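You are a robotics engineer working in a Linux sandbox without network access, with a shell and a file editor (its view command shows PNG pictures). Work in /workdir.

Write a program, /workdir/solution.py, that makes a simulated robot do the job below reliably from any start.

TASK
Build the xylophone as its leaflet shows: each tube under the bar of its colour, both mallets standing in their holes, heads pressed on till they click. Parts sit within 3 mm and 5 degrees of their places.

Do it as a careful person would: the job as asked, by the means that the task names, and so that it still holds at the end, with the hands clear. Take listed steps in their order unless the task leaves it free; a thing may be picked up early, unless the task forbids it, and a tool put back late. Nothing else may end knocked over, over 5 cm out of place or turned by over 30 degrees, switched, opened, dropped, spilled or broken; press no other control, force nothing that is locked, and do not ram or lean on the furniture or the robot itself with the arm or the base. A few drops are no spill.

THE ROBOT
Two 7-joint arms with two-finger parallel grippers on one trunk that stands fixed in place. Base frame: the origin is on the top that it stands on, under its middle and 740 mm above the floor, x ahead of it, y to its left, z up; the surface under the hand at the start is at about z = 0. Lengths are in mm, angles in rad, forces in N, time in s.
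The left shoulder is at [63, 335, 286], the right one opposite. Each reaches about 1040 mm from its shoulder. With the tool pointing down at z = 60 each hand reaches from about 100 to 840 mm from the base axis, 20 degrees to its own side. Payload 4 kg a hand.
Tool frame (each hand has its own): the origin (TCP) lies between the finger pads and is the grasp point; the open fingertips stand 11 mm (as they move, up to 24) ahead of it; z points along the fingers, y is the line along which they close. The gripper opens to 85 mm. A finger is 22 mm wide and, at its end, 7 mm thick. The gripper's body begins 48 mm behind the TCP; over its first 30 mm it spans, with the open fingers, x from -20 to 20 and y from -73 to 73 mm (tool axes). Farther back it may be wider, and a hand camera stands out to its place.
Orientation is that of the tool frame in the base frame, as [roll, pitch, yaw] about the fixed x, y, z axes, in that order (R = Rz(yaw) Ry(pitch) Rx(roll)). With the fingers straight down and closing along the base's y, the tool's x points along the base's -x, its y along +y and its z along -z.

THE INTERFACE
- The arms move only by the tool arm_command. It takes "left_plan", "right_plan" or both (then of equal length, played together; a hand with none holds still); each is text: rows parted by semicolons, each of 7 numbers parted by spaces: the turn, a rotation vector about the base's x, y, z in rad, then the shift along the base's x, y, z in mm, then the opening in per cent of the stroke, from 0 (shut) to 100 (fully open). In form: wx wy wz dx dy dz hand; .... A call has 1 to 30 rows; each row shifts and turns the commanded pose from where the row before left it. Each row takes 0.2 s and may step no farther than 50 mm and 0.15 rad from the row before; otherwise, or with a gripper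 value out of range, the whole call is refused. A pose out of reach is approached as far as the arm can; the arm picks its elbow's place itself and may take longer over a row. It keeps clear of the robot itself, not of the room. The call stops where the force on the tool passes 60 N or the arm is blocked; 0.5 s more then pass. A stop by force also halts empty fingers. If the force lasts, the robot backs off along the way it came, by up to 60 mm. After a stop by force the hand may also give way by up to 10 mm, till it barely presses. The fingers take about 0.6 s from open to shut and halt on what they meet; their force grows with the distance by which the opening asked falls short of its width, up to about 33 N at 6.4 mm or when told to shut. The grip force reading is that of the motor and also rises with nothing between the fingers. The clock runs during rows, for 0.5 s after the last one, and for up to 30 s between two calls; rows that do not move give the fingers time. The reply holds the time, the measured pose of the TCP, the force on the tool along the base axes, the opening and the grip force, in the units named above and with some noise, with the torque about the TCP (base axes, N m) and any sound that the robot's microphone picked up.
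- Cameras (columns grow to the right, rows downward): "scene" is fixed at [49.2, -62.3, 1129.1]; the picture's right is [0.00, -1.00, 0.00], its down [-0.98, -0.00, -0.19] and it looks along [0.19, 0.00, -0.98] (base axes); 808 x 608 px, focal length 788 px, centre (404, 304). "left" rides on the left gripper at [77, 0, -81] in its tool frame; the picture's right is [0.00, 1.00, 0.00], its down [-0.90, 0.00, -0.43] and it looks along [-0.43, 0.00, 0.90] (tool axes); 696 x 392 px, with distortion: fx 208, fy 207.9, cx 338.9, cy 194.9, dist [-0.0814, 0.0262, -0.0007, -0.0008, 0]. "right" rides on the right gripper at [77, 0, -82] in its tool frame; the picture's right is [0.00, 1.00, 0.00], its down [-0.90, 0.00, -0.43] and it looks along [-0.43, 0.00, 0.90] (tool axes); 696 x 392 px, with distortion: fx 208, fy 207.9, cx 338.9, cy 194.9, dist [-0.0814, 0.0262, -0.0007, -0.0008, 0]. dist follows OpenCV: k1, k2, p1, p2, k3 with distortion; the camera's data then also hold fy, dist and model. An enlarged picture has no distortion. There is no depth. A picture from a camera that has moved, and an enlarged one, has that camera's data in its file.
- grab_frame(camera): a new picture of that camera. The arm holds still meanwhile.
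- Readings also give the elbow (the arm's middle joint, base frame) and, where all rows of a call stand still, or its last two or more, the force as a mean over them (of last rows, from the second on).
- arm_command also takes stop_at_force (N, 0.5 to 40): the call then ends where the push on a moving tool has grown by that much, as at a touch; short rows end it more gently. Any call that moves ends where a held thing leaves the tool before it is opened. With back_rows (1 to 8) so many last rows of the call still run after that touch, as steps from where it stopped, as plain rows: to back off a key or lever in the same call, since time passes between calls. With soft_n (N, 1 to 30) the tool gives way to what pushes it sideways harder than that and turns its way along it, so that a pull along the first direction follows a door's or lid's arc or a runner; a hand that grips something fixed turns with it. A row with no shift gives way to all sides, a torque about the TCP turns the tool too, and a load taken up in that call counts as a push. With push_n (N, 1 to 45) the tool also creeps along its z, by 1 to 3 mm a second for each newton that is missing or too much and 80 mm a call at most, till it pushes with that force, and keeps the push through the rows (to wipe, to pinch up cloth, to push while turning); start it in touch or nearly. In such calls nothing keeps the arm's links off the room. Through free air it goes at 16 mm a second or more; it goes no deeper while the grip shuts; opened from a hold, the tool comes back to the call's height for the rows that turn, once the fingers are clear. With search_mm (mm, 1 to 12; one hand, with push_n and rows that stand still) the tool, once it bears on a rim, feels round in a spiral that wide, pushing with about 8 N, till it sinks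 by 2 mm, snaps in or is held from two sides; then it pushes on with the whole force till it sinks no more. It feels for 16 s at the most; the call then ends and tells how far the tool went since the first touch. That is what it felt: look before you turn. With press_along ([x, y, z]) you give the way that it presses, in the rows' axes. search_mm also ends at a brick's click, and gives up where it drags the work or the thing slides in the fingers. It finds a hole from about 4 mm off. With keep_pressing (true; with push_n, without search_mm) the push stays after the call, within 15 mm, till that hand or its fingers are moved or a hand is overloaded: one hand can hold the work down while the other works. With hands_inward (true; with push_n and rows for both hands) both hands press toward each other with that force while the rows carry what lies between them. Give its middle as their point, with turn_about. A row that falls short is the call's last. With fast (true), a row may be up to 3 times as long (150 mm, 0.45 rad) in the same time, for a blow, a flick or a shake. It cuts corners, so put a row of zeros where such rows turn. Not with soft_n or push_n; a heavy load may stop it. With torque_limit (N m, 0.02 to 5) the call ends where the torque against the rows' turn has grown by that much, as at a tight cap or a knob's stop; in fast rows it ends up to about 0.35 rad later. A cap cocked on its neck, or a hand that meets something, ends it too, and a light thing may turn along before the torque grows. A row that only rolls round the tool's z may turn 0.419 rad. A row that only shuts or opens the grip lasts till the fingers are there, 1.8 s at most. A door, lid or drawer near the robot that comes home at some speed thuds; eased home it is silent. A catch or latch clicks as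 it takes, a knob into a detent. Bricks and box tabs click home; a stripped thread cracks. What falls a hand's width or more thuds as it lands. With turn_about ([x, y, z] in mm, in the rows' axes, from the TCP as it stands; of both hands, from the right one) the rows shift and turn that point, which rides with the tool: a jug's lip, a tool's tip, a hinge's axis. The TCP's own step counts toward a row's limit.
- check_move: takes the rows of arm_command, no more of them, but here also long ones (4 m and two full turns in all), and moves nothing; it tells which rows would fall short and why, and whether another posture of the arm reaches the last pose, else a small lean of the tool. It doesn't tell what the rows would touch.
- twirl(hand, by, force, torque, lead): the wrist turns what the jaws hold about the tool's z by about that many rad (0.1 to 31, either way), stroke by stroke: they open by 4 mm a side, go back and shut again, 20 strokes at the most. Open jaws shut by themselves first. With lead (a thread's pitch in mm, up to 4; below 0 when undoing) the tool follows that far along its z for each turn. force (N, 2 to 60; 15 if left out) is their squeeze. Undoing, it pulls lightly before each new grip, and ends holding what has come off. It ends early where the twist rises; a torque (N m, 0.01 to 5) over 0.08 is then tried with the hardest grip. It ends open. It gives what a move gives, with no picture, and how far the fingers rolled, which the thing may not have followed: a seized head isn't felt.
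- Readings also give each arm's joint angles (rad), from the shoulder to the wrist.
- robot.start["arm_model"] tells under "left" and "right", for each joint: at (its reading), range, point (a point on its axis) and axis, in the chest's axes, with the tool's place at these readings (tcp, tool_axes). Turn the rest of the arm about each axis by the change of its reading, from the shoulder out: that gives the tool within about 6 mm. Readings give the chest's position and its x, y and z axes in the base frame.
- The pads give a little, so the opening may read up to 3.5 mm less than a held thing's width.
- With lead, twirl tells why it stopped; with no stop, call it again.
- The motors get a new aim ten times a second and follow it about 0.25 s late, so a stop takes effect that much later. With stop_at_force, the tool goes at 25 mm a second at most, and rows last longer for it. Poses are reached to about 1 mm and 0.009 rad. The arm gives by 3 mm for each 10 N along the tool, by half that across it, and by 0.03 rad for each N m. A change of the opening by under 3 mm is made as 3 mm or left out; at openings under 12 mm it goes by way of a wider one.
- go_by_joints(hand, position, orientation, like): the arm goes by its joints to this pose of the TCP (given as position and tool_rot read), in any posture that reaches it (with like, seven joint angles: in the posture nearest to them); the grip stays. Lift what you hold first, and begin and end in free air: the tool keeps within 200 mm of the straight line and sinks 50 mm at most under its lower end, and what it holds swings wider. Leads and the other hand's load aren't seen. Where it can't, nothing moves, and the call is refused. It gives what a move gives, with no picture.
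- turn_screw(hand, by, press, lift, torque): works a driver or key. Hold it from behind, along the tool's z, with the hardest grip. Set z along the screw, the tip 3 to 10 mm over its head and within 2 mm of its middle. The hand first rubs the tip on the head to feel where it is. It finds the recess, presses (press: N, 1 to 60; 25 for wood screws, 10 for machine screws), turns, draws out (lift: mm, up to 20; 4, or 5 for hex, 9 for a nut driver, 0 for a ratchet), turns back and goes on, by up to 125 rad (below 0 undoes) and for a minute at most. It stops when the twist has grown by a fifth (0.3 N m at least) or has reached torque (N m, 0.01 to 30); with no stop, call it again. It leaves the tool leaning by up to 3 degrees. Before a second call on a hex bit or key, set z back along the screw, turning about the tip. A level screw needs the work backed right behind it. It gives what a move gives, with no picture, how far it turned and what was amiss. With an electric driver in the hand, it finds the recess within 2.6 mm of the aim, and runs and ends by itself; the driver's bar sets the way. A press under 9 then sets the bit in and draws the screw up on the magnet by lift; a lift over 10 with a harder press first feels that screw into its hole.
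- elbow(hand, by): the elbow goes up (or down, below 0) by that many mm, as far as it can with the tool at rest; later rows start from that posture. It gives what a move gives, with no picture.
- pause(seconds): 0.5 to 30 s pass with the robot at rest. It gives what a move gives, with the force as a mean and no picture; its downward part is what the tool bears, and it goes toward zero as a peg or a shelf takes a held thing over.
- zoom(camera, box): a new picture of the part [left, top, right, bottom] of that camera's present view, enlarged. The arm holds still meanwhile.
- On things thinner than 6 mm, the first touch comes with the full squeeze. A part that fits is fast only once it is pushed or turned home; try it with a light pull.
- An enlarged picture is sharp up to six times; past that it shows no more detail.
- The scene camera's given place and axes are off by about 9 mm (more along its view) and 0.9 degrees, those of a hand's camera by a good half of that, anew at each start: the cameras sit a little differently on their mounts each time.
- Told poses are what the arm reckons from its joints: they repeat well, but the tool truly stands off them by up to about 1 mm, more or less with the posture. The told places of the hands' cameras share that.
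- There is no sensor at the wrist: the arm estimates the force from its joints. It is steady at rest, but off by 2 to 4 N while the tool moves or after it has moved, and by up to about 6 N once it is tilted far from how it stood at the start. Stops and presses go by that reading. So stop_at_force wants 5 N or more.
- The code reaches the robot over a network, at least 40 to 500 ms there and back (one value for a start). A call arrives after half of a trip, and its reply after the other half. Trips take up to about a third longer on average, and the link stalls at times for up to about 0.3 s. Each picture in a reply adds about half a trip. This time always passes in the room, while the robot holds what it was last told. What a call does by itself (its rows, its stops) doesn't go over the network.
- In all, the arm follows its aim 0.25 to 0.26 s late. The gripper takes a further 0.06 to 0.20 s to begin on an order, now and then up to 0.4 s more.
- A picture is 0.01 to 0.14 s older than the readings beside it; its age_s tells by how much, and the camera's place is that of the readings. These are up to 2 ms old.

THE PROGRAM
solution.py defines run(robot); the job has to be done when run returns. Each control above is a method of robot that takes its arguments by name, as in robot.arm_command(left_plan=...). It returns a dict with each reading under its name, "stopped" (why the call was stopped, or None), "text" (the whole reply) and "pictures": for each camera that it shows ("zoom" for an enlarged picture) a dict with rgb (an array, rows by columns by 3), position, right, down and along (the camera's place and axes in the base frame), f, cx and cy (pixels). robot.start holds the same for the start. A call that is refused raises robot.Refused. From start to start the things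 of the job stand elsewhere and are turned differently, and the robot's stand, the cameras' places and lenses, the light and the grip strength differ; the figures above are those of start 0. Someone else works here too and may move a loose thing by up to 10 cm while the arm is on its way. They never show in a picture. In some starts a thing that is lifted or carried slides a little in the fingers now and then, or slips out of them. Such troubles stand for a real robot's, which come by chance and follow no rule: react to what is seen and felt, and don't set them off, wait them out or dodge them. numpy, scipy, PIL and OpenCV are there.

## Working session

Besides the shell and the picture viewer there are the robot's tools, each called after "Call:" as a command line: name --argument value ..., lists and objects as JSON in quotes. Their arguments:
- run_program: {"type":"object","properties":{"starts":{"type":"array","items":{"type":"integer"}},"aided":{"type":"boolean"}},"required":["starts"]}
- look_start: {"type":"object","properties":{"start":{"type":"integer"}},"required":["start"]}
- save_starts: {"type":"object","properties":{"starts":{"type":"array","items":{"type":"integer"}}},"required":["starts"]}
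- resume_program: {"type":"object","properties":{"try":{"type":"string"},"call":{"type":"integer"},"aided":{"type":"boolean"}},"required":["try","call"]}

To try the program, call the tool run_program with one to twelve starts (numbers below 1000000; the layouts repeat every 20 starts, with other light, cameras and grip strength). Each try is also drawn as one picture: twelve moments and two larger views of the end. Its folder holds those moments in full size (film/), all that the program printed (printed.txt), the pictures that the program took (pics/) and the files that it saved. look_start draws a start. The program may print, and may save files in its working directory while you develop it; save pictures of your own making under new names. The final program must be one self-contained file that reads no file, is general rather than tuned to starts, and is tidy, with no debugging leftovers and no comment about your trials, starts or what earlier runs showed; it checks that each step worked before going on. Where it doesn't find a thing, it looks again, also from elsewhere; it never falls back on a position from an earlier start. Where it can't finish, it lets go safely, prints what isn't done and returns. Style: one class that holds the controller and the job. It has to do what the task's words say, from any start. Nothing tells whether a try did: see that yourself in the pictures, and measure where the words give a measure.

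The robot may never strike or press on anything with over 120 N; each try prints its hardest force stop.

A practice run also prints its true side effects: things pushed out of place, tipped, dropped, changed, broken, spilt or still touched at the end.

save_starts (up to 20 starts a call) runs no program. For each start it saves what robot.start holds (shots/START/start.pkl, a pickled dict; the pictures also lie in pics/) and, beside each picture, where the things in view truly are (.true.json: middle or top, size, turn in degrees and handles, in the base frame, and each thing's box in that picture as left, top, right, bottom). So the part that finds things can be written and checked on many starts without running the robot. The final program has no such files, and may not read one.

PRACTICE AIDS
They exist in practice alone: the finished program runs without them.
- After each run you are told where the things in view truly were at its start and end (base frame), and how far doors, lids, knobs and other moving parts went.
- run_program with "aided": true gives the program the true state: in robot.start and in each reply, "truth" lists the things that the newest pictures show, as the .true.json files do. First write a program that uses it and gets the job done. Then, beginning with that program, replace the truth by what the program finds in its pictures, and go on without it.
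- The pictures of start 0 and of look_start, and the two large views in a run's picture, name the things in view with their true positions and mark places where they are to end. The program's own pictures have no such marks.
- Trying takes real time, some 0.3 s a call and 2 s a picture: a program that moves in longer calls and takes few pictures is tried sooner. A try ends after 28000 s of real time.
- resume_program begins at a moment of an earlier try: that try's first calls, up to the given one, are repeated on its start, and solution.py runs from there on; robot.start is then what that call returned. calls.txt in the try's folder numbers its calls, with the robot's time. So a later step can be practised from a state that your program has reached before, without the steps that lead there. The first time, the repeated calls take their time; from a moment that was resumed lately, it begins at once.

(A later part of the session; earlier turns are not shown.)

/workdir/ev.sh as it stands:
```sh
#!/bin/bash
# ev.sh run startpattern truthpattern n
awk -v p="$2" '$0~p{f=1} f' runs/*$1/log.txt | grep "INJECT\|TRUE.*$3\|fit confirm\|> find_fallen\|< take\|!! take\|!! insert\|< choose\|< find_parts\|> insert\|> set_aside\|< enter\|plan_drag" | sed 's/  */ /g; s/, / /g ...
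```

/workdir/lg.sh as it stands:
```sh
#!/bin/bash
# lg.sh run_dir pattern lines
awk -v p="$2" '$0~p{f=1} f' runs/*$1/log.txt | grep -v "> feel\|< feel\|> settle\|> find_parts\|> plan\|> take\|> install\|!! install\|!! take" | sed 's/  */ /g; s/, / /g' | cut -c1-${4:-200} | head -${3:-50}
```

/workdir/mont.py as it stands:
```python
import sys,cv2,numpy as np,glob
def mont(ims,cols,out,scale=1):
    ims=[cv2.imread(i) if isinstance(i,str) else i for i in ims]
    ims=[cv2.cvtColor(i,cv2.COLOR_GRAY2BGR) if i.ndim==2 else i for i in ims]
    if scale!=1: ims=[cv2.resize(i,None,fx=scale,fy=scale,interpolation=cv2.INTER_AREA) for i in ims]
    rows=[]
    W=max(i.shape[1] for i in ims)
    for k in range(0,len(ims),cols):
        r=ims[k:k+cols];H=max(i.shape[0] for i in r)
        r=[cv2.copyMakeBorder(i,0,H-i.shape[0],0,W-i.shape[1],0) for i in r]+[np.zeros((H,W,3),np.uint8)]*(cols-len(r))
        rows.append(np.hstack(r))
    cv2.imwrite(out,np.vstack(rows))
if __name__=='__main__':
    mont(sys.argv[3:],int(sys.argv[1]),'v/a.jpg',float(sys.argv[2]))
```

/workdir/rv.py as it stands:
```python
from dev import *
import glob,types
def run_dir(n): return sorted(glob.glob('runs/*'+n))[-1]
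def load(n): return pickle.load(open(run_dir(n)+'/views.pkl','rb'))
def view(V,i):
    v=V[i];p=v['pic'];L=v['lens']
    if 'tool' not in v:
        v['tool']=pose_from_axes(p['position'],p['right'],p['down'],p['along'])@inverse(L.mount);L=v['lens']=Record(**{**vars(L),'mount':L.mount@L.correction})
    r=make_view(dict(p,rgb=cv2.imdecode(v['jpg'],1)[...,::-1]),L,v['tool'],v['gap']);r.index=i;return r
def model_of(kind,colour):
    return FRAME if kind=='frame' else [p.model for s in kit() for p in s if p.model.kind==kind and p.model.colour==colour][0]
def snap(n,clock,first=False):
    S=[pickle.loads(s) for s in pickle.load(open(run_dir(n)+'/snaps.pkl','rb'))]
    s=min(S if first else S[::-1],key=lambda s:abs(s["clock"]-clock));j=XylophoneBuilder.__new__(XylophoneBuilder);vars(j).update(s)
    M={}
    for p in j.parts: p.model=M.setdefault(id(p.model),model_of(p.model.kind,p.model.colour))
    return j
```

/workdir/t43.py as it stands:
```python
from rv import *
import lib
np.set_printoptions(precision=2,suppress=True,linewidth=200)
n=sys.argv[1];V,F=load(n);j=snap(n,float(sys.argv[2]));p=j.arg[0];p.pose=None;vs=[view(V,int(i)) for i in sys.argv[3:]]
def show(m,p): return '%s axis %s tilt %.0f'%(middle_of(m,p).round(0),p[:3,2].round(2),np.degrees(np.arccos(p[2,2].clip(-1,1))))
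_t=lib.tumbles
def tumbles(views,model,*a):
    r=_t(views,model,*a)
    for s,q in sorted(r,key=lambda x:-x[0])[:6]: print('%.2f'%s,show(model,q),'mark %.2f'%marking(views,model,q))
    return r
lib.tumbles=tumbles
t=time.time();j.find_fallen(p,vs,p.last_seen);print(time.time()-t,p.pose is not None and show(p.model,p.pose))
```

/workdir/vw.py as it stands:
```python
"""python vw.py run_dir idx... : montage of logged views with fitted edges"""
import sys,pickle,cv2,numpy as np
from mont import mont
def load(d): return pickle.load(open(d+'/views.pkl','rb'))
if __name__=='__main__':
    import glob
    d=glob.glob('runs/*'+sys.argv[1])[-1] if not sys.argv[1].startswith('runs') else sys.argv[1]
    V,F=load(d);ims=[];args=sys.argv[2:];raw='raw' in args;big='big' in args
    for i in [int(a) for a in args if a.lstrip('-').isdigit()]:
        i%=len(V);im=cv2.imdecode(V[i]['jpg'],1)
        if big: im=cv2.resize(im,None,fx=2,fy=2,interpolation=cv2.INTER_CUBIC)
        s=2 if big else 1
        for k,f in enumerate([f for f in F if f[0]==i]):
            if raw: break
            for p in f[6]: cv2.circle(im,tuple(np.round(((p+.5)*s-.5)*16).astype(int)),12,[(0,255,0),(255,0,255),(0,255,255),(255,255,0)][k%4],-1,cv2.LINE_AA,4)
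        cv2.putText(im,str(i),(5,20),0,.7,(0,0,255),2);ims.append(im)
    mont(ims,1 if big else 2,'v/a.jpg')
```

Call:
run_program --starts '[279,280,281,282,283,284,285,286]' --aided true

```text
start 279: the program ran to its end; ended at 774 s after 485 calls; force stops 0; side effects: none; picture: runs/028_start279/film.png
truly, at the start (base frame, mm): red resonator tube middle [347.0, -208.0, 37.0], turned 143.0 degrees; red-dot bar middle [377.0, 293.0, 6.0], turned -92.0 degrees; orange resonator tube middle [219.0, 57.0, 33.0], turned 89.0 degrees; orange-dot bar middle [494.0, 86.0, 6.0], turned 10.0 degrees; yellow resonator tube middle [194.0, -271.0, 29.0], turned 144.0 degrees; yellow-dot bar middle [418.0, 417.0, 6.0], turned -86.0 degrees; green resonator tube middle [285.0, -279.0, 24.0], turned -34.0 degrees; green-dot bar middle [214.0, 181.0, 6.0], turned 70.0 degrees; blue resonator tube middle [157.0, -117.0, 21.0], turned -37.0 degrees; blue-dot bar middle [406.0, 354.0, 6.0], turned -80.0 degrees; mallet stick middle [461.0, -294.0, 19.0], turned -108.0 degrees; mallet stick middle [446.0, -340.0, 19.0], turned -108.0 degrees; mallet head middle [421.0, -221.0, 12.0], turned 159.0 degrees; mallet head middle [265.0, -344.0, 12.0], turned 165.0 degrees; xylophone frame middle [378.0, -10.0, 57.0], turned -90.0 degrees; stick rest middle [453.0, -317.0, 10.0], turned -108.0 degrees
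truly, at the end (base frame, mm): red resonator tube middle [378.0, 95.0, 51.0], turned 142.0 degrees; red-dot bar middle [378.0, 94.0, 100.0], turned -90.0 degrees; orange resonator tube middle [378.0, 53.0, 55.0], turned 89.0 degrees; orange-dot bar middle [377.0, 53.0, 100.0], turned 90.0 degrees; yellow resonator tube middle [377.0, 11.0, 59.0], turned 140.0 degrees; yellow-dot bar middle [378.0, 10.0, 100.0], turned -90.0 degrees; green resonator tube middle [379.0, -31.0, 64.0], turned 15.0 degrees; green-dot bar middle [378.0, -31.0, 100.0], turned -90.0 degrees; blue resonator tube middle [379.0, -73.0, 67.0], turned 19.0 degrees; blue-dot bar middle [379.0, -74.0, 100.0], turned -90.0 degrees; mallet stick middle [410.0, -125.0, 116.0], turned 76.0 degrees; mallet stick middle [346.0, -125.0, 116.0], turned 86.0 degrees; mallet head middle [410.0, -125.0, 199.0], turned 24.0 degrees; mallet head middle [347.0, -125.0, 199.0], turned -165.0 degrees; brown pizza-style box right front ear middle [127.0, -601.0, 2.0], turned to -0.0 degrees (shut 90.0, open 0.0); yellow plug middle [223.0, 624.0, 6.0], turned 148.0 degrees
truly, parts that move: brown pizza-style box right front ear turns from 90 (shut) to 0 (open) degrees: -0 at the start, -0 to -0 on the way, -0 at the end; brown pizza-style box right side turns from 90 (shut) to 0 (open) degrees: 0 at the start, 0 to 0 on the way, 0 at the end; brown pizza-style box left front ear turns from 90 (shut) to 0 (open) degrees: -0 at the start, -0 to -0 on the way, -0 at the end; brown pizza-style box front wall turns from 90 (shut) to 0 (open) degrees: -0 at the start, -0 to -0 on the way, -0 at the end; brown pizza-style box wall top turns from 90 (shut) to 0 (open) degrees: -0 at the start, -0 to -0 on the way, -0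 at the end; brown pizza-style box inner wall turns from 90 (shut) to 0 (open) degrees: -0 at the start, -0 to -0 on the way, -0 at the end
Setback: the blue tube slipped out.
Setback: the second stick slipped out.
The xylophone is built.

start 280: the program ran to its end; ended at 869 s after 531 calls; force stops 0; side effects: none; picture: runs/028_start280/film.png
truly, at the start (base frame, mm): red resonator tube middle [317.0, -357.0, 37.0], turned -146.0 degrees; red-dot bar middle [351.0, 202.0, 6.0], turned -90.0 degrees; orange resonator tube middle [182.0, -164.0, 33.0], turned 13.0 degrees; orange-dot bar middle [404.0, 72.0, 6.0], turned -80.0 degrees; yellow resonator tube middle [278.0, -203.0, 29.0], turned 1.0 degrees; yellow-dot bar middle [501.0, 320.0, 6.0], turned -74.0 degrees; green resonator tube middle [205.0, -76.0, 24.0], turned -167.0 degrees; green-dot bar middle [342.0, 150.0, 6.0], turned -95.0 degrees; blue resonator tube middle [480.0, -178.0, 21.0], turned 116.0 degrees; blue-dot bar middle [398.0, 249.0, 6.0], turned -89.0 degrees; mallet stick middle [371.0, -416.0, 19.0], turned -93.0 degrees; mallet stick middle [368.0, -464.0, 19.0], turned -94.0 degrees; mallet head middle [413.0, -296.0, 12.0], turned -75.0 degrees; mallet head middle [488.0, -480.0, 12.0], turned -35.0 degrees; xylophone leaflet middle [615.0, -120.0, 133.0], turned -91.0 degrees; stick rest middle [370.0, -440.0, 10.0], turned -94.0 degrees
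truly, at the end (base frame, mm): red resonator tube middle [378.0, -5.0, 51.0], turned 61.0 degrees; red-dot bar middle [379.0, -5.0, 100.0], turned -91.0 degrees; orange resonator tube middle [378.0, -46.0, 55.0], turned -75.0 degrees; orange-dot bar middle [379.0, -48.0, 100.0], turned -90.0 degrees; yellow resonator tube middle [378.0, -89.0, 59.0], turned -45.0 degrees; yellow-dot bar middle [379.0, -89.0, 100.0], turned -90.0 degrees; green resonator tube middle [378.0, -131.0, 64.0], turned -153.0 degrees; green-dot bar middle [378.0, -131.0, 100.0], turned -90.0 degrees; blue resonator tube middle [379.0, -173.0, 67.0], turned 85.0 degrees; blue-dot bar middle [378.0, -173.0, 100.0], turned -90.0 degrees; mallet stick middle [347.0, -225.0, 116.0], turned 154.0 degrees; mallet stick middle [411.0, -226.0, 116.0], turned 94.0 degrees; mallet head middle [411.0, -225.0, 199.0], turned 67.0 degrees; mallet head middle [347.0, -225.0, 200.0], turned -5.0 degrees; brown pizza-style box right front ear middle [127.0, -701.0, 2.0], turned to -0.0 degrees (shut 90.0, open 0.0); brown pizza-style box inner wall middle [245.0, -641.0, 2.0], turned to -0.0 degrees (shut 90.0, open 0.0)
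truly, parts that move: brown pizza-style box inner wall turns from 90 (shut) to 0 (open) degrees: -0 at the start, -0 to -0 on the way, -0 at the end; brown pizza-style box wall top turns from 90 (shut) to 0 (open) degrees: -0 at the start, -0 to -0 on the way, -0 at the end; brown pizza-style box left front ear turns from 90 (shut) to 0 (open) degrees: -0 at the start, -0 to -0 on the way, -0 at the end; brown pizza-style box right front ear turns from 90 (shut) to 0 (open) degrees: -0 at the start, -0 to -0 on the way, -0 at the end
Setback: the orange tube slipped out.
Setback: the green bar slipped out.
Setback: the first head slipped out.
Setback: the frame is not where it was.
The xylophone is built.

start 281: the program ran to its end; ended at 1026 s after 562 calls; force stops 0; side effects: none; picture: runs/028_start281/film.png
truly, at the start (base frame, mm): red resonator tube middle [463.0, -208.0, 37.0], turned -100.0 degrees; red-dot bar middle [214.0, 34.0, 6.0], turned 0.0 degrees; orange resonator tube middle [207.0, -371.0, 33.0], turned -45.0 degrees; orange-dot bar middle [392.0, 172.0, 6.0], turned -87.0 degrees; yellow resonator tube middle [495.0, -140.0, 29.0], turned -11.0 degrees; yellow-dot bar middle [403.0, 396.0, 6.0], turned -68.0 degrees; green resonator tube middle [364.0, -233.0, 24.0], turned -124.0 degrees; green-dot bar middle [384.0, 228.0, 6.0], turned -90.0 degrees; blue resonator tube middle [188.0, -255.0, 21.0], turned -62.0 degrees; blue-dot bar middle [425.0, 297.0, 6.0], turned -70.0 degrees; mallet stick middle [429.0, -338.0, 19.0], turned -121.0 degrees; mallet stick middle [404.0, -380.0, 19.0], turned -121.0 degrees; mallet head middle [486.0, -78.0, 12.0], turned -133.0 degrees; mallet head middle [301.0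, -184.0, 12.0], turned -170.0 degrees; xylophone leaflet middle [627.0, 4.0, 133.0], turned -89.0 degrees; xylophone frame middle [378.0, -10.0, 57.0], turned -90.0 degrees
truly, at the end (base frame, mm): red resonator tube middle [378.0, 95.0, 51.0], turned -98.0 degrees; red-dot bar middle [379.0, 95.0, 100.0], turned 90.0 degrees; orange resonator tube middle [378.0, 53.0, 55.0], turned 180.0 degrees; orange-dot bar middle [379.0, 53.0, 100.0], turned -90.0 degrees; yellow resonator tube middle [378.0, 11.0, 59.0], turned -9.0 degrees; yellow-dot bar middle [379.0, 11.0, 100.0], turned -90.0 degrees; green resonator tube middle [378.0, -30.0, 64.0], turned 90.0 degrees; green-dot bar middle [379.0, -31.0, 100.0], turned -90.0 degrees; blue resonator tube middle [378.0, -72.0, 67.0], turned -75.0 degrees; blue-dot bar middle [379.0, -72.0, 100.0], turned -90.0 degrees; mallet stick middle [346.0, -124.0, 116.0], turned 177.0 degrees; mallet stick middle [410.0, -126.0, 116.0], turned 64.0 degrees; mallet head middle [346.0, -124.0, 199.0], turned -100.0 degrees; mallet head middle [410.0, -126.0, 199.0], turned -49.0 degrees; brown pizza-style box right front ear middle [127.0, -601.0, 2.0], turned to -0.0 degrees (shut 90.0, open 0.0); yellow plug middle [223.0, 624.0, 6.0], turned 148.0 degrees
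truly, parts that move: brown pizza-style box right front ear turns from 90 (shut) to 0 (open) degrees: -0 at the start, -0 to -0 on the way, -0 at the end; brown pizza-style box right side turns from 90 (shut) to 0 (open) degrees: 0 at the start, 0 to 0 on the way, 0 at the end; brown pizza-style box left front ear turns from 90 (shut) to 0 (open) degrees: -0 at the start, -0 to -0 on the way, -0 at the end; brown pizza-style box front wall turns from 90 (shut) to 0 (open) degrees: -0 at the start, -0 to -0 on the way, -0 at the end; brown pizza-style box wall top turns from 90 (shut) to 0 (open) degrees: -0 at the start, -0 to -0 on the way, -0 at the end; brown pizza-style box inner wall turns from 90 (shut) to 0 (open) degrees: -0 at the start, -0 to -0 on the way, -0 at the end
Setback: the green tube slipped out.
Setback: the orange bar is not seen between the fingers.
Setback: the second head slipped out.
The xylophone is built.

start 282: the program ran to its end; ended at 1047 s after 543 calls; force stops 0; side effects: none; picture: runs/028_start282/film.png
truly, at the start (base frame, mm): red resonator tube middle [211.0, -265.0, 37.0], turned -58.0 degrees; red-dot bar middle [337.0, 284.0, 6.0], turned -81.0 degrees; orange resonator tube middle [240.0, -34.0, 33.0], turned 11.0 degrees; orange-dot bar middle [151.0, 26.0, 6.0], turned 156.0 degrees; yellow resonator tube middle [318.0, -236.0, 29.0], turned 141.0 degrees; yellow-dot bar middle [439.0, 428.0, 6.0], turned -99.0 degrees; green resonator tube middle [422.0, -221.0, 24.0], turned 175.0 degrees; green-dot bar middle [381.0, 205.0, 6.0], turned 96.0 degrees; blue resonator tube middle [477.0, 109.0, 21.0], turned -98.0 degrees; blue-dot bar middle [540.0, 280.0, 6.0], turned 100.0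 degrees; mallet stick middle [346.0, -334.0, 19.0], turned -58.0 degrees; mallet stick middle [371.0, -376.0, 19.0], turned -59.0 degrees; mallet head middle [213.0, -112.0, 12.0], turned -29.0 degrees; mallet head middle [277.0, 101.0, 12.0], turned 4.0 degrees; xylophone leaflet middle [631.0, -18.0, 133.0], turned -90.0 degrees; xylophone frame middle [378.0, -10.0, 57.0], turned -90.0 degrees
truly, at the end (base frame, mm): red resonator tube middle [381.0, 102.0, 51.0], turned -178.0 degrees; red-dot bar middle [380.0, 102.0, 100.0], turned -92.0 degrees; orange resonator tube middle [379.0, 61.0, 55.0], turned 15.0 degrees; orange-dot bar middle [380.0, 60.0, 100.0], turned -92.0 degrees; yellow resonator tube middle [378.0, 18.0, 59.0], turned 135.0 degrees; yellow-dot bar middle [379.0, 18.0, 100.0], turned -92.0 degrees; green resonator tube middle [376.0, -24.0, 64.0], turned 173.0 degrees; green-dot bar middle [378.0, -24.0, 100.0], turned 88.0 degrees; blue resonator tube middle [375.0, -66.0, 67.0], turned -131.0 degrees; blue-dot bar middle [376.0, -65.0, 100.0], turned 89.0 degrees; mallet stick middle [321.0, -158.0, 6.0], turned 95.0 degrees; mallet stick middle [407.0, -118.0, 116.0], turned 60.0 degrees; mallet head middle [213.0, -112.0, 12.0], turned -29.0 degrees; mallet head middle [446.0, -419.0, 12.0], turned -161.0 degrees; yellow plug middle [223.0, 624.0, 6.0], turned 148.0 degrees; brown pizza-style box right front ear middle [127.0, -601.0, 2.0], turned to -0.0 degrees (shut 90.0, open 0.0)
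truly, parts that move: brown pizza-style box right front ear turns from 90 (shut) to 0 (open) degrees: -0 at the start, -0 to -0 on the way, -0 at the end; brown pizza-style box right side turns from 90 (shut) to 0 (open) degrees: 0 at the start, 0 to 0 on the way, 0 at the end; brown pizza-style box left front ear turns from 90 (shut) to 0 (open) degrees: -0 at the start, -0 to -0 on the way, -0 at the end; brown pizza-style box front wall turns from 90 (shut) to 0 (open) degrees: -0 at the start, -0 to -0 on the way, -0 at the end; brown pizza-style box wall top turns from 90 (shut) to 0 (open) degrees: -0 at the start, -0 to -0 on the way, -0 at the end; brown pizza-style box inner wall turns from 90 (shut) to 0 (open) degrees: -0 at the start, -0 to -0 on the way, -0 at the end
Setback: the second stick slipped out.
Setback: the second stick slipped out.
Setback: the second stick slipped out.
Setback: there is no grip on the second stick.
Setback: there is no grip on the second stick.
Setback: there is no grip on the second stick.
Setback: there is no grip on the second stick.
Setback: there is no grip on the second stick.
Setback: there is no grip on the second stick.
Setback: there is no grip on the second stick.
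Not in place: second stick, first head, second head.

start 283: the program ran to its end; ended at 892 s after 362 calls; force stops 0; side effects: none; picture: runs/028_start283/film.png
truly, at the start (base frame, mm): red resonator tube middle [149.0, -619.0, 37.0], turned -51.0 degrees; red-dot bar middle [305.0, -104.0, 6.0], turned -94.0 degrees; orange resonator tube middle [219.0, -479.0, 33.0], turned -8.0 degrees; orange-dot bar middle [262.0, -227.0, 6.0], turned -99.0 degrees; yellow resonator tube middle [297.0, -644.0, 29.0], turned -96.0 degrees; yellow-dot bar middle [370.0, 31.0, 6.0], turned 86.0 degrees; green resonator tube middle [198.0, -298.0, 24.0], turned -127.0 degrees; green-dot bar middle [348.0, -167.0, 6.0], turned -91.0 degrees; blue resonator tube middle [247.0, -645.0, 21.0], turned 78.0 degrees; blue-dot bar middle [362.0, -39.0, 6.0], turned -84.0 degrees; mallet stick middle [463.0, -754.0, 19.0], turned -106.0 degrees; mallet stick middle [450.0, -801.0, 19.0], turned -106.0 degrees; mallet head middle [350.0, -742.0, 12.0], turned 97.0 degrees; mallet head middle [213.0, -593.0, 12.0], turned -57.0 degrees; blue patch lead middle [432.0, 129.0, 3.0]; xylophone frame middle [328.0, -410.0, 57.0], turned -90.0 degrees
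truly, at the end (base frame, mm): red resonator tube middle [328.0, -305.0, 51.0], turned -38.0 degrees; red-dot bar middle [305.0, -104.0, 6.0], turned -94.0 degrees; orange resonator tube middle [329.0, -347.0, 55.0], turned -39.0 degrees; orange-dot bar middle [262.0, -227.0, 6.0], turned -99.0 degrees; yellow resonator tube middle [329.0, -388.0, 59.0], turned -64.0 degrees; yellow-dot bar middle [370.0, 31.0, 6.0], turned 86.0 degrees; green resonator tube middle [230.0, -448.0, 13.0], turned -33.0 degrees; green-dot bar middle [348.0, -167.0, 6.0], turned -91.0 degrees; blue resonator tube middle [328.0, -473.0, 67.0], turned 75.0 degrees; blue-dot bar middle [362.0, -39.0, 6.0], turned -84.0 degrees; mallet stick middle [463.0, -754.0, 19.0], turned -106.0 degrees; mallet stick middle [450.0, -801.0, 19.0], turned -106.0 degrees; mallet head middle [350.0, -742.0, 12.0], turned 97.0 degrees; mallet head middle [213.0, -593.0, 12.0], turned -57.0 degrees
truly, parts that move: brown pizza-style box inner wall turns from 90 (shut) to 0 (open) degrees: -0 at the start, -0 to -0 on the way, -0 at the end
Setback: the green tube slipped out.
Setback: the green tube is not where it was.
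Setback: there is no grip on the green tube.
Setback: there is no grip on the green tube.
Setback: there is no grip on the green tube.
Setback: there is no grip on the green tube.
Setback: there is no grip on the green tube.
Setback: there is no grip on the green tube.
Setback: there is no grip on the green tube.
Setback: there is no grip on the green tube.
Not in place: green tube, blue bar, green bar, yellow bar, orange bar, red bar, first stick, second stick, first head, second head.

start 284: the program ran to its end; ended at 1090 s after 608 calls; force stops 0; side effects: none; picture: runs/028_start284/film.png
truly, at the start (base frame, mm): red resonator tube middle [432.0, -223.0, 37.0], turned 6.0 degrees; red-dot bar middle [357.0, 345.0, 6.0], turned -93.0 degrees; orange resonator tube middle [358.0, -236.0, 33.0], turned 99.0 degrees; orange-dot bar middle [82.0, 120.0, 6.0], turned 112.0 degrees; yellow resonator tube middle [223.0, 101.0, 29.0], turned 71.0 degrees; yellow-dot bar middle [478.0, 469.0, 6.0], turned -84.0 degrees; green resonator tube middle [368.0, -154.0, 24.0], turned -15.0 degrees; green-dot bar middle [255.0, 239.0, 6.0], turned 116.0 degrees; blue resonator tube middle [129.0, 19.0, 21.0], turned -148.0 degrees; blue-dot bar middle [268.0, 432.0, 6.0], turned -64.0 degrees; mallet stick middle [411.0, -297.0, 19.0], turned -96.0 degrees; mallet stick middle [406.0, -346.0, 19.0], turned -96.0 degrees; mallet head middle [186.0, -115.0, 12.0], turned -112.0 degrees; mallet head middle [235.0, -148.0, 12.0], turned -107.0 degrees; xylophone leaflet middle [570.0, 51.0, 133.0], turned -89.0 degrees; stick rest middle [409.0, -321.0, 10.0], turned -96.0 degrees
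truly, at the end (base frame, mm): red resonator tube middle [328.0, 145.0, 51.0], turned 7.0 degrees; red-dot bar middle [329.0, 145.0, 100.0], turned -90.0 degrees; orange resonator tube middle [328.0, 103.0, 55.0], turned 106.0 degrees; orange-dot bar middle [328.0, 102.0, 100.0], turned 90.0 degrees; yellow resonator tube middle [328.0, 60.0, 59.0], turned 14.0 degrees; yellow-dot bar middle [329.0, 61.0, 100.0], turned -90.0 degrees; green resonator tube middle [329.0, 19.0, 64.0], turned -14.0 degrees; green-dot bar middle [329.0, 19.0, 100.0], turned 90.0 degrees; blue resonator tube middle [328.0, -23.0, 67.0], turned -105.0 degrees; blue-dot bar middle [329.0, -23.0, 100.0], turned -90.0 degrees; mallet stick middle [296.0, -75.0, 116.0], turned 71.0 degrees; mallet stick middle [434.0, -215.0, 6.0], turned -118.0 degrees; mallet head middle [186.0, -115.0, 12.0], turned -112.0 degrees; mallet head middle [235.0, -148.0, 12.0], turned -107.0 degrees; yellow plug middle [173.0, 674.0, 6.0], turned 148.0 degrees; yellow plug middle [213.0, 674.0, 6.0], turned 17.0 degrees
truly, parts that move: brown pizza-style box right side turns from 90 (shut) to 0 (open) degrees: 0 at the start, 0 to 0 on the way, 0 at the end; brown pizza-style box left side turns from 90 (shut) to 0 (open) degrees: 0 at the start, 0 to 0 on the way, 0 at the end; brown pizza-style box left front ear turns from 90 (shut) to 0 (open) degrees: -0 at the start, -0 to -0 on the way, -0 at the end; brown pizza-style box front wall turns from 90 (shut) to 0 (open) degrees: -0 at the start, -0 to -0 on the way, -0 at the end
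Setback: the orange tube slipped out.
Setback: the first stick slipped out.
Setback: the first stick slipped out.
Setback: the first stick slipped out.
Setback: the first stick slipped out.
Setback: the first stick slipped out.
Setback: the first stick slipped out.
Setback: the first stick slipped out.
Setback: the first stick slipped out.
Setback: the first stick slipped out.
Setback: the first stick slipped out.
Not in place: first stick, first head, second head.

start 285: the program ran to its end; ended at 1019 s after 559 calls; force stops 0; side effects: none; picture: runs/028_start285/film.png
truly, at the start (base frame, mm): red resonator tube middle [371.0, -429.0, 37.0], turned 104.0 degrees; red-dot bar middle [365.0, 277.0, 6.0], turned -96.0 degrees; orange resonator tube middle [488.0, -29.0, 33.0], turned 65.0 degrees; orange-dot bar middle [221.0, -55.0, 6.0], turned -163.0 degrees; yellow resonator tube middle [552.0, -192.0, 29.0], turned 12.0 degrees; yellow-dot bar middle [428.0, 406.0, 6.0], turned -83.0 degrees; green resonator tube middle [139.0, -172.0, 24.0], turned -146.0 degrees; green-dot bar middle [310.0, 204.0, 6.0], turned -100.0 degrees; blue resonator tube middle [418.0, -229.0, 21.0], turned -104.0 degrees; blue-dot bar middle [417.0, 338.0, 6.0], turned -96.0 degrees; mallet stick middle [408.0, -326.0, 19.0], turned -90.0 degrees; mallet stick middle [408.0, -374.0, 19.0], turned -90.0 degrees; mallet head middle [356.0, -218.0, 12.0], turned 37.0 degrees; mallet head middle [254.0, -195.0, 12.0], turned -9.0 degrees; stick rest middle [408.0, -350.0, 10.0], turned -90.0 degrees; xylophone leaflet middle [625.0, 60.0, 133.0], turned -90.0 degrees
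truly, at the end (base frame, mm): red resonator tube middle [378.0, 95.0, 51.0], turned 180.0 degrees; red-dot bar middle [379.0, 95.0, 100.0], turned -90.0 degrees; orange resonator tube middle [378.0, 54.0, 55.0], turned 96.0 degrees; orange-dot bar middle [378.0, 53.0, 100.0], turned -90.0 degrees; yellow resonator tube middle [377.0, 11.0, 59.0], turned 74.0 degrees; yellow-dot bar middle [378.0, 11.0, 100.0], turned -89.0 degrees; green resonator tube middle [379.0, -30.0, 64.0], turned -174.0 degrees; green-dot bar middle [378.0, -31.0, 100.0], turned -90.0 degrees; blue resonator tube middle [378.0, -73.0, 67.0], turned -104.0 degrees; blue-dot bar middle [377.0, -73.0, 100.0], turned -90.0 degrees; mallet stick middle [410.0, -125.0, 116.0], turned 179.0 degrees; mallet stick middle [346.0, -125.0, 116.0], turned 154.0 degrees; mallet head middle [346.0, -125.0, 199.0], turned 169.0 degrees; mallet head middle [410.0, -125.0, 199.0], turned 21.0 degrees; brown pizza-style box right front ear middle [127.0, -601.0, 2.0], turned to -0.0 degrees (shut 90.0, open 0.0); brown pizza-style box right side middle [127.0, -703.0, 2.0], turned to 0.0 degrees (shut 90.0, open 0.0)
truly, parts that move: brown pizza-style box left front ear turns from 90 (shut) to 0 (open) degrees: -0 at the start, -0 to -0 on the way, -0 at the end; brown pizza-style box right front ear turns from 90 (shut) to 0 (open) degrees: -0 at the start, -0 to -0 on the way, -0 at the end; brown pizza-style box right side turns from 90 (shut) to 0 (open) degrees: 0 at the start, 0 to 0 on the way, 0 at the end; brown pizza-style box front wall turns from 90 (shut) to 0 (open) degrees: -0 at the start, -0 to -0 on the way, -0 at the end; brown pizza-style box wall top turns from 90 (shut) to 0 (open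) degrees: -0 at the start, -0 to -0 on the way, -0 at the end; brown pizza-style box inner wall turns from 90 (shut) to 0 (open) degrees: -0 at the start, -0 to -0 on the way, -0 at the end
Setback: the blue tube slipped out.
Setback: the red bar slipped out.
Setback: the second head slipped out.
The xylophone is built.

start 286: the program ran to its end; ended at 775 s after 455 calls; force stops 0; side effects: none; picture: runs/028_start286/film.png
truly, at the start (base frame, mm): red resonator tube middle [372.0, -349.0, 37.0], turned 121.0 degrees; red-dot bar middle [410.0, 192.0, 6.0], turned -92.0 degrees; orange resonator tube middle [407.0, -296.0, 33.0], turned 99.0 degrees; orange-dot bar middle [411.0, 83.0, 6.0], turned -89.0 degrees; yellow resonator tube middle [272.0, -74.0, 29.0], turned 39.0 degrees; yellow-dot bar middle [406.0, 304.0, 6.0], turned -87.0 degrees; green resonator tube middle [207.0, -166.0, 24.0], turned 46.0 degrees; green-dot bar middle [367.0, 137.0, 6.0], turned -86.0 degrees; blue resonator tube middle [487.0, 6.0, 21.0], turned -142.0 degrees; blue-dot bar middle [379.0, 249.0, 6.0], turned -85.0 degrees; mallet stick middle [433.0, -431.0, 19.0], turned -83.0 degrees; mallet stick middle [439.0, -479.0, 19.0], turned -83.0 degrees; mallet head middle [538.0, -366.0, 12.0], turned 46.0 degrees; mallet head middle [324.0, -508.0, 12.0], turned -94.0 degrees; xylophone leaflet middle [632.0, -110.0, 133.0], turned -90.0 degrees; stick rest middle [436.0, -455.0, 10.0], turned -83.0 degrees
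truly, at the end (base frame, mm): red resonator tube middle [378.0, -5.0, 51.0], turned 178.0 degrees; red-dot bar middle [379.0, -5.0, 100.0], turned -90.0 degrees; orange resonator tube middle [378.0, -46.0, 55.0], turned 112.0 degrees; orange-dot bar middle [379.0, -47.0, 100.0], turned -90.0 degrees; yellow resonator tube middle [379.0, -89.0, 59.0], turned -15.0 degrees; yellow-dot bar middle [379.0, -89.0, 100.0], turned -90.0 degrees; green resonator tube middle [378.0, -131.0, 64.0], turned 90.0 degrees; green-dot bar middle [379.0, -130.0, 100.0], turned -90.0 degrees; blue resonator tube middle [378.0, -172.0, 67.0], turned -135.0 degrees; blue-dot bar middle [379.0, -172.0, 100.0], turned -90.0 degrees; mallet stick middle [411.0, -225.0, 116.0], turned -104.0 degrees; mallet stick middle [346.0, -225.0, 116.0], turned 152.0 degrees; mallet head middle [346.0, -225.0, 199.0], turned 8.0 degrees; mallet head middle [411.0, -225.0, 199.0], turned -52.0 degrees; brown pizza-style box right front ear middle [127.0, -701.0, 2.0], turned to -0.0 degrees (shut 90.0, open 0.0); brown pizza-style box inner wall middle [245.0, -641.0, 2.0], turned to -0.0 degrees (shut 90.0, open 0.0)
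truly, parts that move: brown pizza-style box right front ear turns from 90 (shut) to 0 (open) degrees: -0 at the start, -0 to -0 on the way, -0 at the end; brown pizza-style box inner wall turns from 90 (shut) to 0 (open) degrees: -0 at the start, -0 to -0 on the way, -0 at the end; brown pizza-style box left front ear turns from 90 (shut) to 0 (open) degrees: -0 at the start, -0 to -0 on the way, -0 at the end
Setback: the blue tube is not where it was.
Setback: the first stick slipped out.
The xylophone is built.
```

```bash
cd /workdir; ./ev.sh 028_start284 "INJECT drop first" "stick" 24; ./lg.sh 028_start284 "INJECT drop first" 90 180 | tail -60
```

```text
 517.6 INJECT drop first stick row 6
 521.8 !! insert ('the first stick slipped out')
 530.1 TRUE mallet stick [434.0 -215.0 6.0] -118.0 90
 547.4 < find_parts [second stick,first stick]
 563.5 > find_fallen first stick [view83,view84,view85,view86,view87,view88] [ 421.8 -302.3 0. ]
 563.5 < choose second stick
 568.0 < find_parts [second stick,first stick]
 570.7 fit confirm stick view90 at [ 326.6 -288.8 19.1] agree 0.90 1.00
 573.5 fit confirm stick view91 at [ 326.5 -288.9 19.1] agree 0.88 0.80
 577.1 < take {hand=right take={tool=<439.4 -299.7 36.6|174 25> width=7.00 gap=27.00} leave={tool=<311.9 -83.9 144.2|-29 64> goal=<296.6 -75.1 31.0|0 57> drop=0}}
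 577.1 > insert second stick
 590.5 TRUE mallet stick [297.0 -76.0 216.0] 70.0 0
 592.7 TRUE mallet stick [297.0 -76.0 179.0] 70.0 0
 599.0 < enter True
 603.6 TRUE mallet stick [296.0 -75.0 116.0] 71.0 0
 603.6 < choose first stick
 617.3 TRUE stick rest [409.0 -322.0 10.0] -96.0 0
 617.3 < find_parts [first stick]
 620.0 fit confirm stick view96 at [ 363.5 -178.3 18.7] agree 0.66 1.00
 622.9 fit confirm stick view97 at [ 363.6 -178. 18.5] agree 0.64 0.80
 629.5 !! take ('the first stick slipped out')
 655.0 < find_parts [first stick]
 670.6 > find_fallen first stick [view98,view99,view100,view101,view102,view103] [ 463.9 -230.6 0. ]
 670.6 < choose first stick
 552.2 > travel <435.0 -274.9 232.6|62 0>
 552.2 #311 arm r 19 [436.2 -273.9 233.6] F [-0.6 -1.2 1.0] gap 85.1 E678 q -0.5 0.4 -0.9 1.8 0.3 1.1 0.6 
 557.7 > travel <392.1 -295.6 232.6|165 0>
 557.7 #314 arm r 21 [394.1 -295.4 232.3] F [-1.5 2.2 -1.0] gap 85.1 E644 q -0.9 0.6 -1.5 1.9 0.6 1.2 2.1 
 563.5 > find_fallen first stick [view83,view84,view85,view86,view87,view88] [ 421.8 -302.3 0. ]
 563.5 > choose [first stick,second stick]
 563.5 < plan {hand=right take={tool=<439.8 -300.2 36.6|174 24> width=7.00 gap=27.00 room=0.00 cost=0.72} leave={tool=<311.9 -83.9 144.2|-29 64> goal=<296.6 -75.1 31.0|0 57> drop=0
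 563.5 < choose second stick
 563.5 < plan {hand=right take={tool=<439.8 -300.2 36.6|174 24> width=7.00 gap=27.00 room=0.00 cost=0.72} leave={tool=<311.9 -83.9 144.2|-29 64> goal=<296.6 -75.1 31.0|0 57> drop=0
 563.5 > travel <439.8 -300.2 156.6|174 24>
 563.5 #317 arm r 7 [440.5 -299.8 156.6] F [-1.8 1.2 1.2] gap 85.1 E519 q -0.6 1.0 -1.2 1.5 0.6 1.6 2.3 
 568.0 < find_parts [second stick,first stick]
 568.0 #319 arm r 6 [440.1 -299.3 66.8] F [-2.3 0.4 2.8] gap 26.7 E469 q -0.5 1.1 -1.1 1.6 0.7 1.4 2.3 
 570.7 fit confirm stick view90 at [ 326.6 -288.8 19.1] d [-0. -0. -0.003] [-0.1 -0.1 0.1] agree 0.90 1.00
 570.7 #321 arm r 7 {'stop_at_force': 8.0} [440.0 -300.1 36.6] F [-2.0 0.4 2.6] gap 26.7 E452 q -0.5 1.2 -1.1 1.6 0.8 1.4 2.3 
 573.5 fit confirm stick view91 at [ 326.5 -288.9 19.1] d [0. 0. 0.003] [-0. -0.1 -0. ] agree 0.88 0.80
 573.5 #323 arm r 1 [440.1 -300.3 36.9] F [-2.1 0.4 2.5] gap 6.9 E452 q -0.5 1.2 -1.1 1.6 0.8 1.4 2.3 
 575.4 #324 arm r 4 [440.6 -299.8 77.0] F [-2.3 1.0 0.5] gap 6.9 E476 q -0.5 1.1 -1.1 1.6 0.7 1.4 2.3 
 577.1 > draw_out
 577.1 < take {hand=right take={tool=<439.4 -299.7 36.6|174 25> width=7.00 gap=27.00 room=0.00 cost=0.72} leave={tool=<311.9 -83.9 144.2|-29 64> goal=<296.6 -75.1 31.0|0 57> drop=0
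 577.1 > insert second stick
 577.1 > travel <312.0 -84.0 245.1|-29 65>
 577.1 #326 arm r 9 [416.5 -261.6 154.6] F [-1.7 -0.5 1.2] gap 6.9 E535 q -0.5 0.9 -1.0 1.5 0.4 1.5 1.8 
 580.2 #327 arm r 10 [381.4 -206.0 156.4] F [0.7 -0.4 2.6] gap 6.9 E553 q -0.4 0.9 -0.8 1.6 0.1 1.4 1.1 
 583.1 #328 arm r 10 [349.6 -151.8 191.9] F [-0.1 0.4 0.1] gap 6.9 E575 q -0.2 0.8 -0.6 1.6 -0.2 1.5 0.4 
 585.9 #329 arm r 10 [321.6 -100.8 235.8] F [-1.5 -0.3 0.7] gap 6.9 E587 q -0.0 0.8 -0.4 1.6 -0.5 1.6 -0.4 
 588.7 #330 arm r 5 [311.9 -84.0 244.7] F [-2.3 -1.6 1.2] gap 6.9 E588 q 0.0 0.8 -0.3 1.6 -0.5 1.6 -0.7 
 590.5 TRUE mallet stick [297.0 -76.0 216.0] 70.0 0
 590.5 fit measure_grip stick view92 at [296.3 -74.7 130.6] d [ 0.001 -0.001 -0. ] [0.2 0.3 0. ] agree 0.95 0.71
 590.5 fit measure_grip stick view92 at [295.8 -74.4 130.6] d [ 0.003 0.002 -0. ] [-0.4 0.6 -0. ] agree 0.98 0.71
 590.5 fit measure_grip stick view92 at [301.7 -77.9 130.8] d [ 0.028 0.047 -0. ] [-5.5 3.5 -0.5] agree 0.81 0.72
 590.5 fit measure_grip stick view92 at [289. -70.4 130.7] d [-0.018 -0.034 -0. ] [ 3.8 -1.8 -0.8] agree 0.95 0.70
 590.5 fit measure_grip stick view92 at [310.4 -83. 131.9] d [ 0.043 0.074 -0. ] [-8.5 5.1 -1.7] agree 0.66 0.73
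 590.5 fit measure_grip stick view92 at [278.8 -64.4 131.5] d [-0.026 -0.048 -0. ] [ 5.4 -2.6 -2.8] agree 0.93 0.69
 590.5 fit follow_frame frame view92 at [328.2 39.9 -0. ] d [ 0. -0. 0.] [-0. -0.1 -0. ] agree 0.00 0.00
 590.5 fit follow_frame frame view92 at [328.3 39.5 -0. ] d [ 0. -0. 0.] [ 0. -0.5 -0. ] agree 0.00 0.00
 590.5 #332 arm r 3 [311.8 -83.9 208.2] F [-0.8 0.0 0.6] gap 6.9 E570 q 0.0 0.8 -0.3 1.6 -0.5 1.6 -0.6 
 592.7 TRUE mallet stick [297.0 -76.0 179.0] 70.0 0
 592.7 fit measure_grip stick view93 at [296.4 -75. 93.9] d [-0.001 0.001 -0. ] [-0. -0. -0.] agree 1.00 0.46
 592.7 fit measure_grip stick view93 at [298.6 -76.2 95.2] d [ 0.043 0.077 -0. ] [-8.9 5.1 0.7] agree 0.99 0.46
 592.7 fit measure_grip stick view93 at [290.8 -71.7 94.3] d [-0.027 -0.047 0. ] [ 5.4 -3.1 -0.5] agree 0.91 0.45
 592.7 fit measure_grip stick view93 at [308.7 -82.2 94.6] d [ 0.051 0.093 -0.001] [-10.5 5.9 -2.3] agree 0.66 0.50
 592.7 fit measure_grip stick view93 at [279.1 -64.6 96.9] d [-0.022 -0.046 -0.001] [ 5.4 -2.8 -0.6] agree 0.78 0.42
 592.7 fit follow_frame frame view93 at [328.1 40.4 0.2] d [-0. -0. 0.] [-0.2 0.5 0.2] agree 0.89 0.09
 592.7 > enter second stick <312.0 -83.9 190.3|-29 64> 0
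 592.7 #334 arm r 2 [311.8 -84.0 194.1] F [-0.4 0.4 0.0] gap 6.9 E560 q 0.0 0.9 -0.3 1.6 -0.5 1.6 -0.6 
 594.6 #335 arm r 6 {'stop_at_force': 8.0} [312.0 -83.8 183.1] F [-1.1 0.7 1.4] gap 6.9 E555 q 0.0 0.9 -0.3 1.6 -0.5 1.5 -0.6 
 596.6 #336 arm r 8 {'stop_at_force': 12.0} [311.6 -83.9 145.5] F [-1.2 2.2 1.3] gap 6.9 E531 q 0.0 1.0 -0.3 1.6 -0.5 1.5 -0.5 
 599.0 < enter True
 599.0 > let_go 13.00
 599.0 #337 arm r 1 [311.7 -83.9 145.7] F [-1.0 2.2 1.4] gap 12.9 E531 q 0.0 1.0 -0.3 1.6 -0.5 1.5 -0.5 
 600.4 #338 arm r 4 [311.6 -84.1 170.7] F [-1.0 1.1 -0.9] gap 12.9 E548 q 0.0 0.9 -0.3 1.6 -0.5 1.5 -0.6 
 602.0 #339 arm r 4 [311.7 -83.9 240.8] F [-1.5 -0.9 0.3] gap 12.9 E587 q -0.0 0.8 -0.3 1.6 -0.5 1.6 -0.7 
 603.6 TRUE mallet stick [296.0 -75.0 116.0] 71.0 0
 603.6 fit follow_frame frame view94 at [328.3 39.9 -0.1] d [ 0. -0. 0.] [ 0. -0.1 -0.1] agree 0.00 0.00
 603.6 fit follow_frame frame view94 at [328.6 39.3 -0. ] d [ 0. -0. 0.] [ 0.3 -0.7 -0. ] agree 0.00 0.00
 603.6 > sits second stick [view94]
 603.6 fit sits stick view94 at [296.7 -74.8 30.6] d [ 0.004 0.001 -0. ] [ 0.1 0.3 -0.4] agree 0.89 0.52
 603.6 < sits True
 603.6 > choose [first stick]
```

```bash
cd /workdir && ./ev.sh 028_start282 "INJECT drop second" "stick" 36; ./ev.sh 028_start283 "INJECT drop" "tube" 16
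```

```text
 571.6 INJECT drop second stick row 2
 575.3 !! insert ('the second stick slipped out')
 587.3 TRUE mallet stick [327.0 -194.0 6.0] 95.0 90
 601.8 < find_parts [first head,second stick]
 617.1 > find_fallen second stick [view91,view92,view93,view94,view95,view96] [ 364.9 -311.7 0. ]
 617.1 < choose second stick
 640.9 < find_parts [second head]
 640.9 fit confirm stick view97 at [ 242. -201.3 5.2] agree 0.99 1.00
 643.5 fit confirm stick view98 at [ 241.9 -201.4 5.4] agree 0.97 1.00
 646.3 fit confirm stick view99 at [ 240.9 -201.3 5.4] agree 0.95 0.86
 649.7 !! take ('the second stick slipped out')
 660.9 TRUE mallet stick [323.0 -179.0 6.0] -85.0 90
 675.4 < find_parts [second head,second stick,first head]
 691.0 > find_fallen second stick [view100,view101,view102,view103,view104,view105] [ 332.1 -198. 0. ]
 691.0 < choose second stick
 717.3 < find_parts [second head]
 717.3 fit confirm stick view106 at [ 238.3 -186.8 5.2] agree 0.99 1.00
 720.1 fit confirm stick view107 at [ 238.5 -186.5 5.4] agree 0.93 1.00
 723.1 fit confirm stick view108 at [ 237.4 -186.8 5.4] agree 0.92 0.88
 726.2 !! take ('the second stick slipped out')
 737.5 TRUE mallet stick [321.0 -158.0 6.0] 95.0 90
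 737.5 TRUE mallet stick [407.0 -118.0 116.0] 60.0 0
 754.5 < find_parts [second head,second stick]
 770.3 > find_fallen second stick [view109,view110,view111,view112,view113,view114] [ 327.7 -185.3 0. ]
 770.3 > plan_drag second stick
 770.3 > plan_drag second stick
 770.3 > plan_drag second head
 800.0 < find_parts [second head,second stick]
 816.0 > find_fallen second stick [view115,view116,view117,view118,view119,view120] [ 265.81 -168.781 18.998]
 816.0 > plan_drag second stick
 816.0 > plan_drag second stick
 816.0 > plan_drag second head
 842.8 < find_parts [second stick,second head]
 859.3 > find_fallen second stick [view121,view122,view123,view124,view125,view126] [ 263.226 -168.013 18.998]
 859.3 > plan_drag second stick
 859.3 > plan_drag second stick
 180.4 INJECT drop green tube row 1
 184.0 !! insert ('the green tube slipped out')
 187.9 TRUE orange resonator tube [218.0 -483.0 33.0] -9.0 0
 187.9 TRUE green resonator tube [230.0 -449.0 13.0] -32.0 86
 201.9 < find_parts [orange tube,red tube,green bar,orange bar,red bar,first head]
 216.5 > find_fallen green tube [view23,view24,view25,view26,view27,view28] [ 231. -321.7 0. ]
 216.5 < choose yellow tube
 255.6 < find_parts [second head,yellow tube,first head]
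 258.5 fit confirm tube view30 at [ 298.5 -644. -1.2] agree 0.98 1.00
 260.7 fit confirm tube view31 at [ 298.5 -644.3 -0.9] agree 0.99 0.98
 264.4 < take {hand=right take={tool=<300.8 -646.6 69.3|-45 12> width=30.00 gap=50.00} leave={tool=<332.8 -389.1 99.3|-15 12> goal=<329.4 -388.2 30.0|0 57> drop=4}}
 264.4 > insert yellow tube
 268.0 TRUE yellow resonator tube [328.0 -388.0 160.0] -66.0 0
 270.0 TRUE yellow resonator tube [327.0 -389.0 122.0] -66.0 0
 275.7 < enter True
 279.7 TRUE yellow resonator tube [329.0 -388.0 59.0] -64.0 0
```

```bash
cd /workdir && ./lg.sh 028_start282 "^ 640.9" 16 220; python vw.py 028_start282 97 98 99 100 && cp v/a.jpg v/b.jpg; python vw.py 028_start283 23 24 25 26 27 28;  ./lg.sh 028_start283 "^ 3[0-9][0-9].*< choose green" 30 220; python t43.py 028_start284 521.8 83 84 85 86 87 88
```

```text
 640.9 < find_parts [second head]
 640.9 fit confirm stick view97 at [ 242. -201.3 5.2] d [-0. 0.001 -0.001] [-0.8 -0.8 -0.1] agree 0.99 1.00
 640.9 #361 arm r 6 [332.8 -204.3 57.4] F [2.2 2.4 -2.4] gap 18.9 E662 q 0.2 0.5 -0.0 2.4 -0.6 0.3 -2.7 
 643.5 fit confirm stick view98 at [ 241.9 -201.4 5.4] d [-0. 0. -0.005] [-0.1 -0.1 0.1] agree 0.97 1.00
 643.5 #363 arm r 7 {'stop_at_force': 8.0} [332.1 -198.0 28.3] F [2.5 -0.6 -0.1] gap 18.9 E640 q 0.1 0.6 -0.2 2.4 -0.7 0.2 -2.6 
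 646.3 fit confirm stick view99 at [ 240.9 -201.3 5.4] d [-0. 0.001 0.002] [-0.9 0.1 0.1] agree 0.95 0.86
 646.3 #365 arm r 1 [332.2 -197.9 28.7] F [2.3 0.0 0.7] gap 6.0 E640 q 0.1 0.6 -0.2 2.4 -0.7 0.2 -2.6 
 648.0 #366 arm r 4 [332.1 -198.0 68.7] F [2.4 1.2 -1.1] gap 0.0 E668 q 0.3 0.4 0.0 2.4 -0.6 0.4 -2.7 heard: thud | stopped in row 4 (right hand): the held thing left the tool; the commanded pose is now the measured one
 649.7 > look_for second stick
 649.7 #367 arm r 1 [332.2 -198.4 68.5] F [2.2 -1.3 -1.1] gap 85.2 E668 q 0.3 0.4 0.0 2.4 -0.6 0.4 -2.7 
 651.4 > travel <365.5 -180.4 230.3|26 0>
 651.4 #369 arm r 30 [359.9 -183.7 208.7] F [0.5 1.0 -0.4] gap 85.2 E699 q 0.2 0.2 -0.3 2.0 0.0 0.9 -0.6 
 658.7 #370 arm r 7 [365.1 -181.0 230.4] F [1.7 1.2 -0.1] gap 85.2 E700 q 0.1 0.2 -0.4 1.9 0.1 1.0 -0.1 
 660.9 TRUE red-dot bar [378.0 96.0 100.0] -90.0 0
 660.9 TRUE yellow resonator tube [379.0 11.0 59.0] 137.0 0
 660.9 TRUE mallet stick [323.0 -179.0 6.0] -85.0 90
 343.4 < choose green tube
 343.4 < plan {hand=right take={tool=<226.0 -437.9 40.6|-112 59> width=30.00 gap=37.00 room=2.40 cost=3.59} leave={tool=<392.4 -633.2 33.5|-45 24> goal=<416.0 -656.8 14.7|0 57> drop=0 cost=6.00} cost=12.59}
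 343.4 > travel <226.0 -437.9 160.6|-112 59>
 343.4 #191 arm r 5 [308.8 -337.4 177.4] F [0.5 0.7 -1.1] gap 85.0 E705 q -0.4 0.1 0.1 2.4 -0.5 0.8 -0.4 
 355.5 #192 arm r 7 [279.5 -389.0 159.9] F [0.1 1.9 -2.0] gap 85.0 E693 q -0.9 0.2 0.3 2.5 -0.9 0.9 0.4 
 357.6 #193 arm r 7 [225.9 -438.0 160.7] F [0.3 0.8 -2.8] gap 85.0 E620 q -1.4 0.6 0.4 2.4 -0.8 1.3 0.6 
 359.7 #194 arm r 2 [226.0 -437.9 160.8] F [0.3 0.7 -2.7] gap 85.0 E620 q -1.4 0.6 0.4 2.4 -0.8 1.3 0.6 
 360.8 < find_parts [orange bar]
 360.8 fit confirm tube view47 at [ 225.3 -458.6 9.7] d [ 0. -0. 0.004] [-0.7 1.8 -0. ] agree 0.30 0.76
 360.8 > look_for green tube
 360.8 #196 arm r 1 [226.0 -437.9 160.7] F [0.4 0.7 -2.7] gap 85.0 E620 q -1.4 0.6 0.4 2.4 -0.8 1.3 0.6 
 362.4 > travel <269.8 -317.2 226.2|3 0>
 362.4 #198 arm r 7 [260.2 -423.9 164.9] F [0.3 0.8 -0.6] gap 85.0 E681 q -1.2 0.3 0.3 2.5 -0.8 1.1 0.7 
 364.8 #199 arm r 10 [288.3 -367.4 185.2] F [0.8 -1.2 -1.8] gap 85.0 E705 q -0.7 -0.1 -0.0 2.5 -0.6 0.8 0.5 
 367.5 #200 arm r 8 [269.8 -317.4 225.8] F [1.2 -1.2 -1.1] gap 85.0 E701 q -0.5 -0.1 -0.4 2.3 -0.1 1.0 0.1 
 369.8 #201 arm r 2 [269.7 -317.5 225.9] F [1.2 -1.3 -1.2] gap 85.0 E701 q -0.5 -0.1 -0.4 2.3 -0.1 1.0 0.1 
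 370.9 > travel <210.7 -212.8 201.1|118 20>
 370.9 #204 arm r 18 [211.0 -212.8 200.6] F [1.2 -0.6 0.4] gap 85.0 E699 q 0.1 0.2 -1.0 2.2 0.3 1.2 0.8 
 375.7 > travel <219.0 -434.2 199.8|-110 20>
 375.7 #207 arm r 30 [246.4 -413.5 195.2] F [0.6 -0.3 -1.3] gap 85.0 E705 q -0.8 0.0 -0.1 2.3 -0.2 1.0 -0.5 
 382.9 #208 arm r 7 [219.1 -434.4 199.9] F [0.9 1.1 -0.6] gap 85.0 E705 q -0.9 0.1 0.1 2.2 -0.2 1.1 -0.9 
 385.0 > sits green tube [view48]
 385.0 fit sits tube view48 at [ 328.9 -430.8 41.1] d [ 0.002 0.006 -0. ] [-0. -0. 1.1] agree 0.34 0.88
 385.0 < sits False
 385.0 > sits green tube [view49]
 385.0 fit sits tube view49 at [ 329. -430.8 40. ] d [0. 0. 0.] [0. 0. 0.] agree 0.00 0.00
 385.0 < sits False
 385.0 > sits green tube [view50]
 385.0 fit sits tube view50 at [ 329. -430.8 38.7] d [ 0.002 0. -0. ] [ 0. -0. -1.3] agree 0.22 0.85
 385.0 < sits False
0.5788493156433105 False
```

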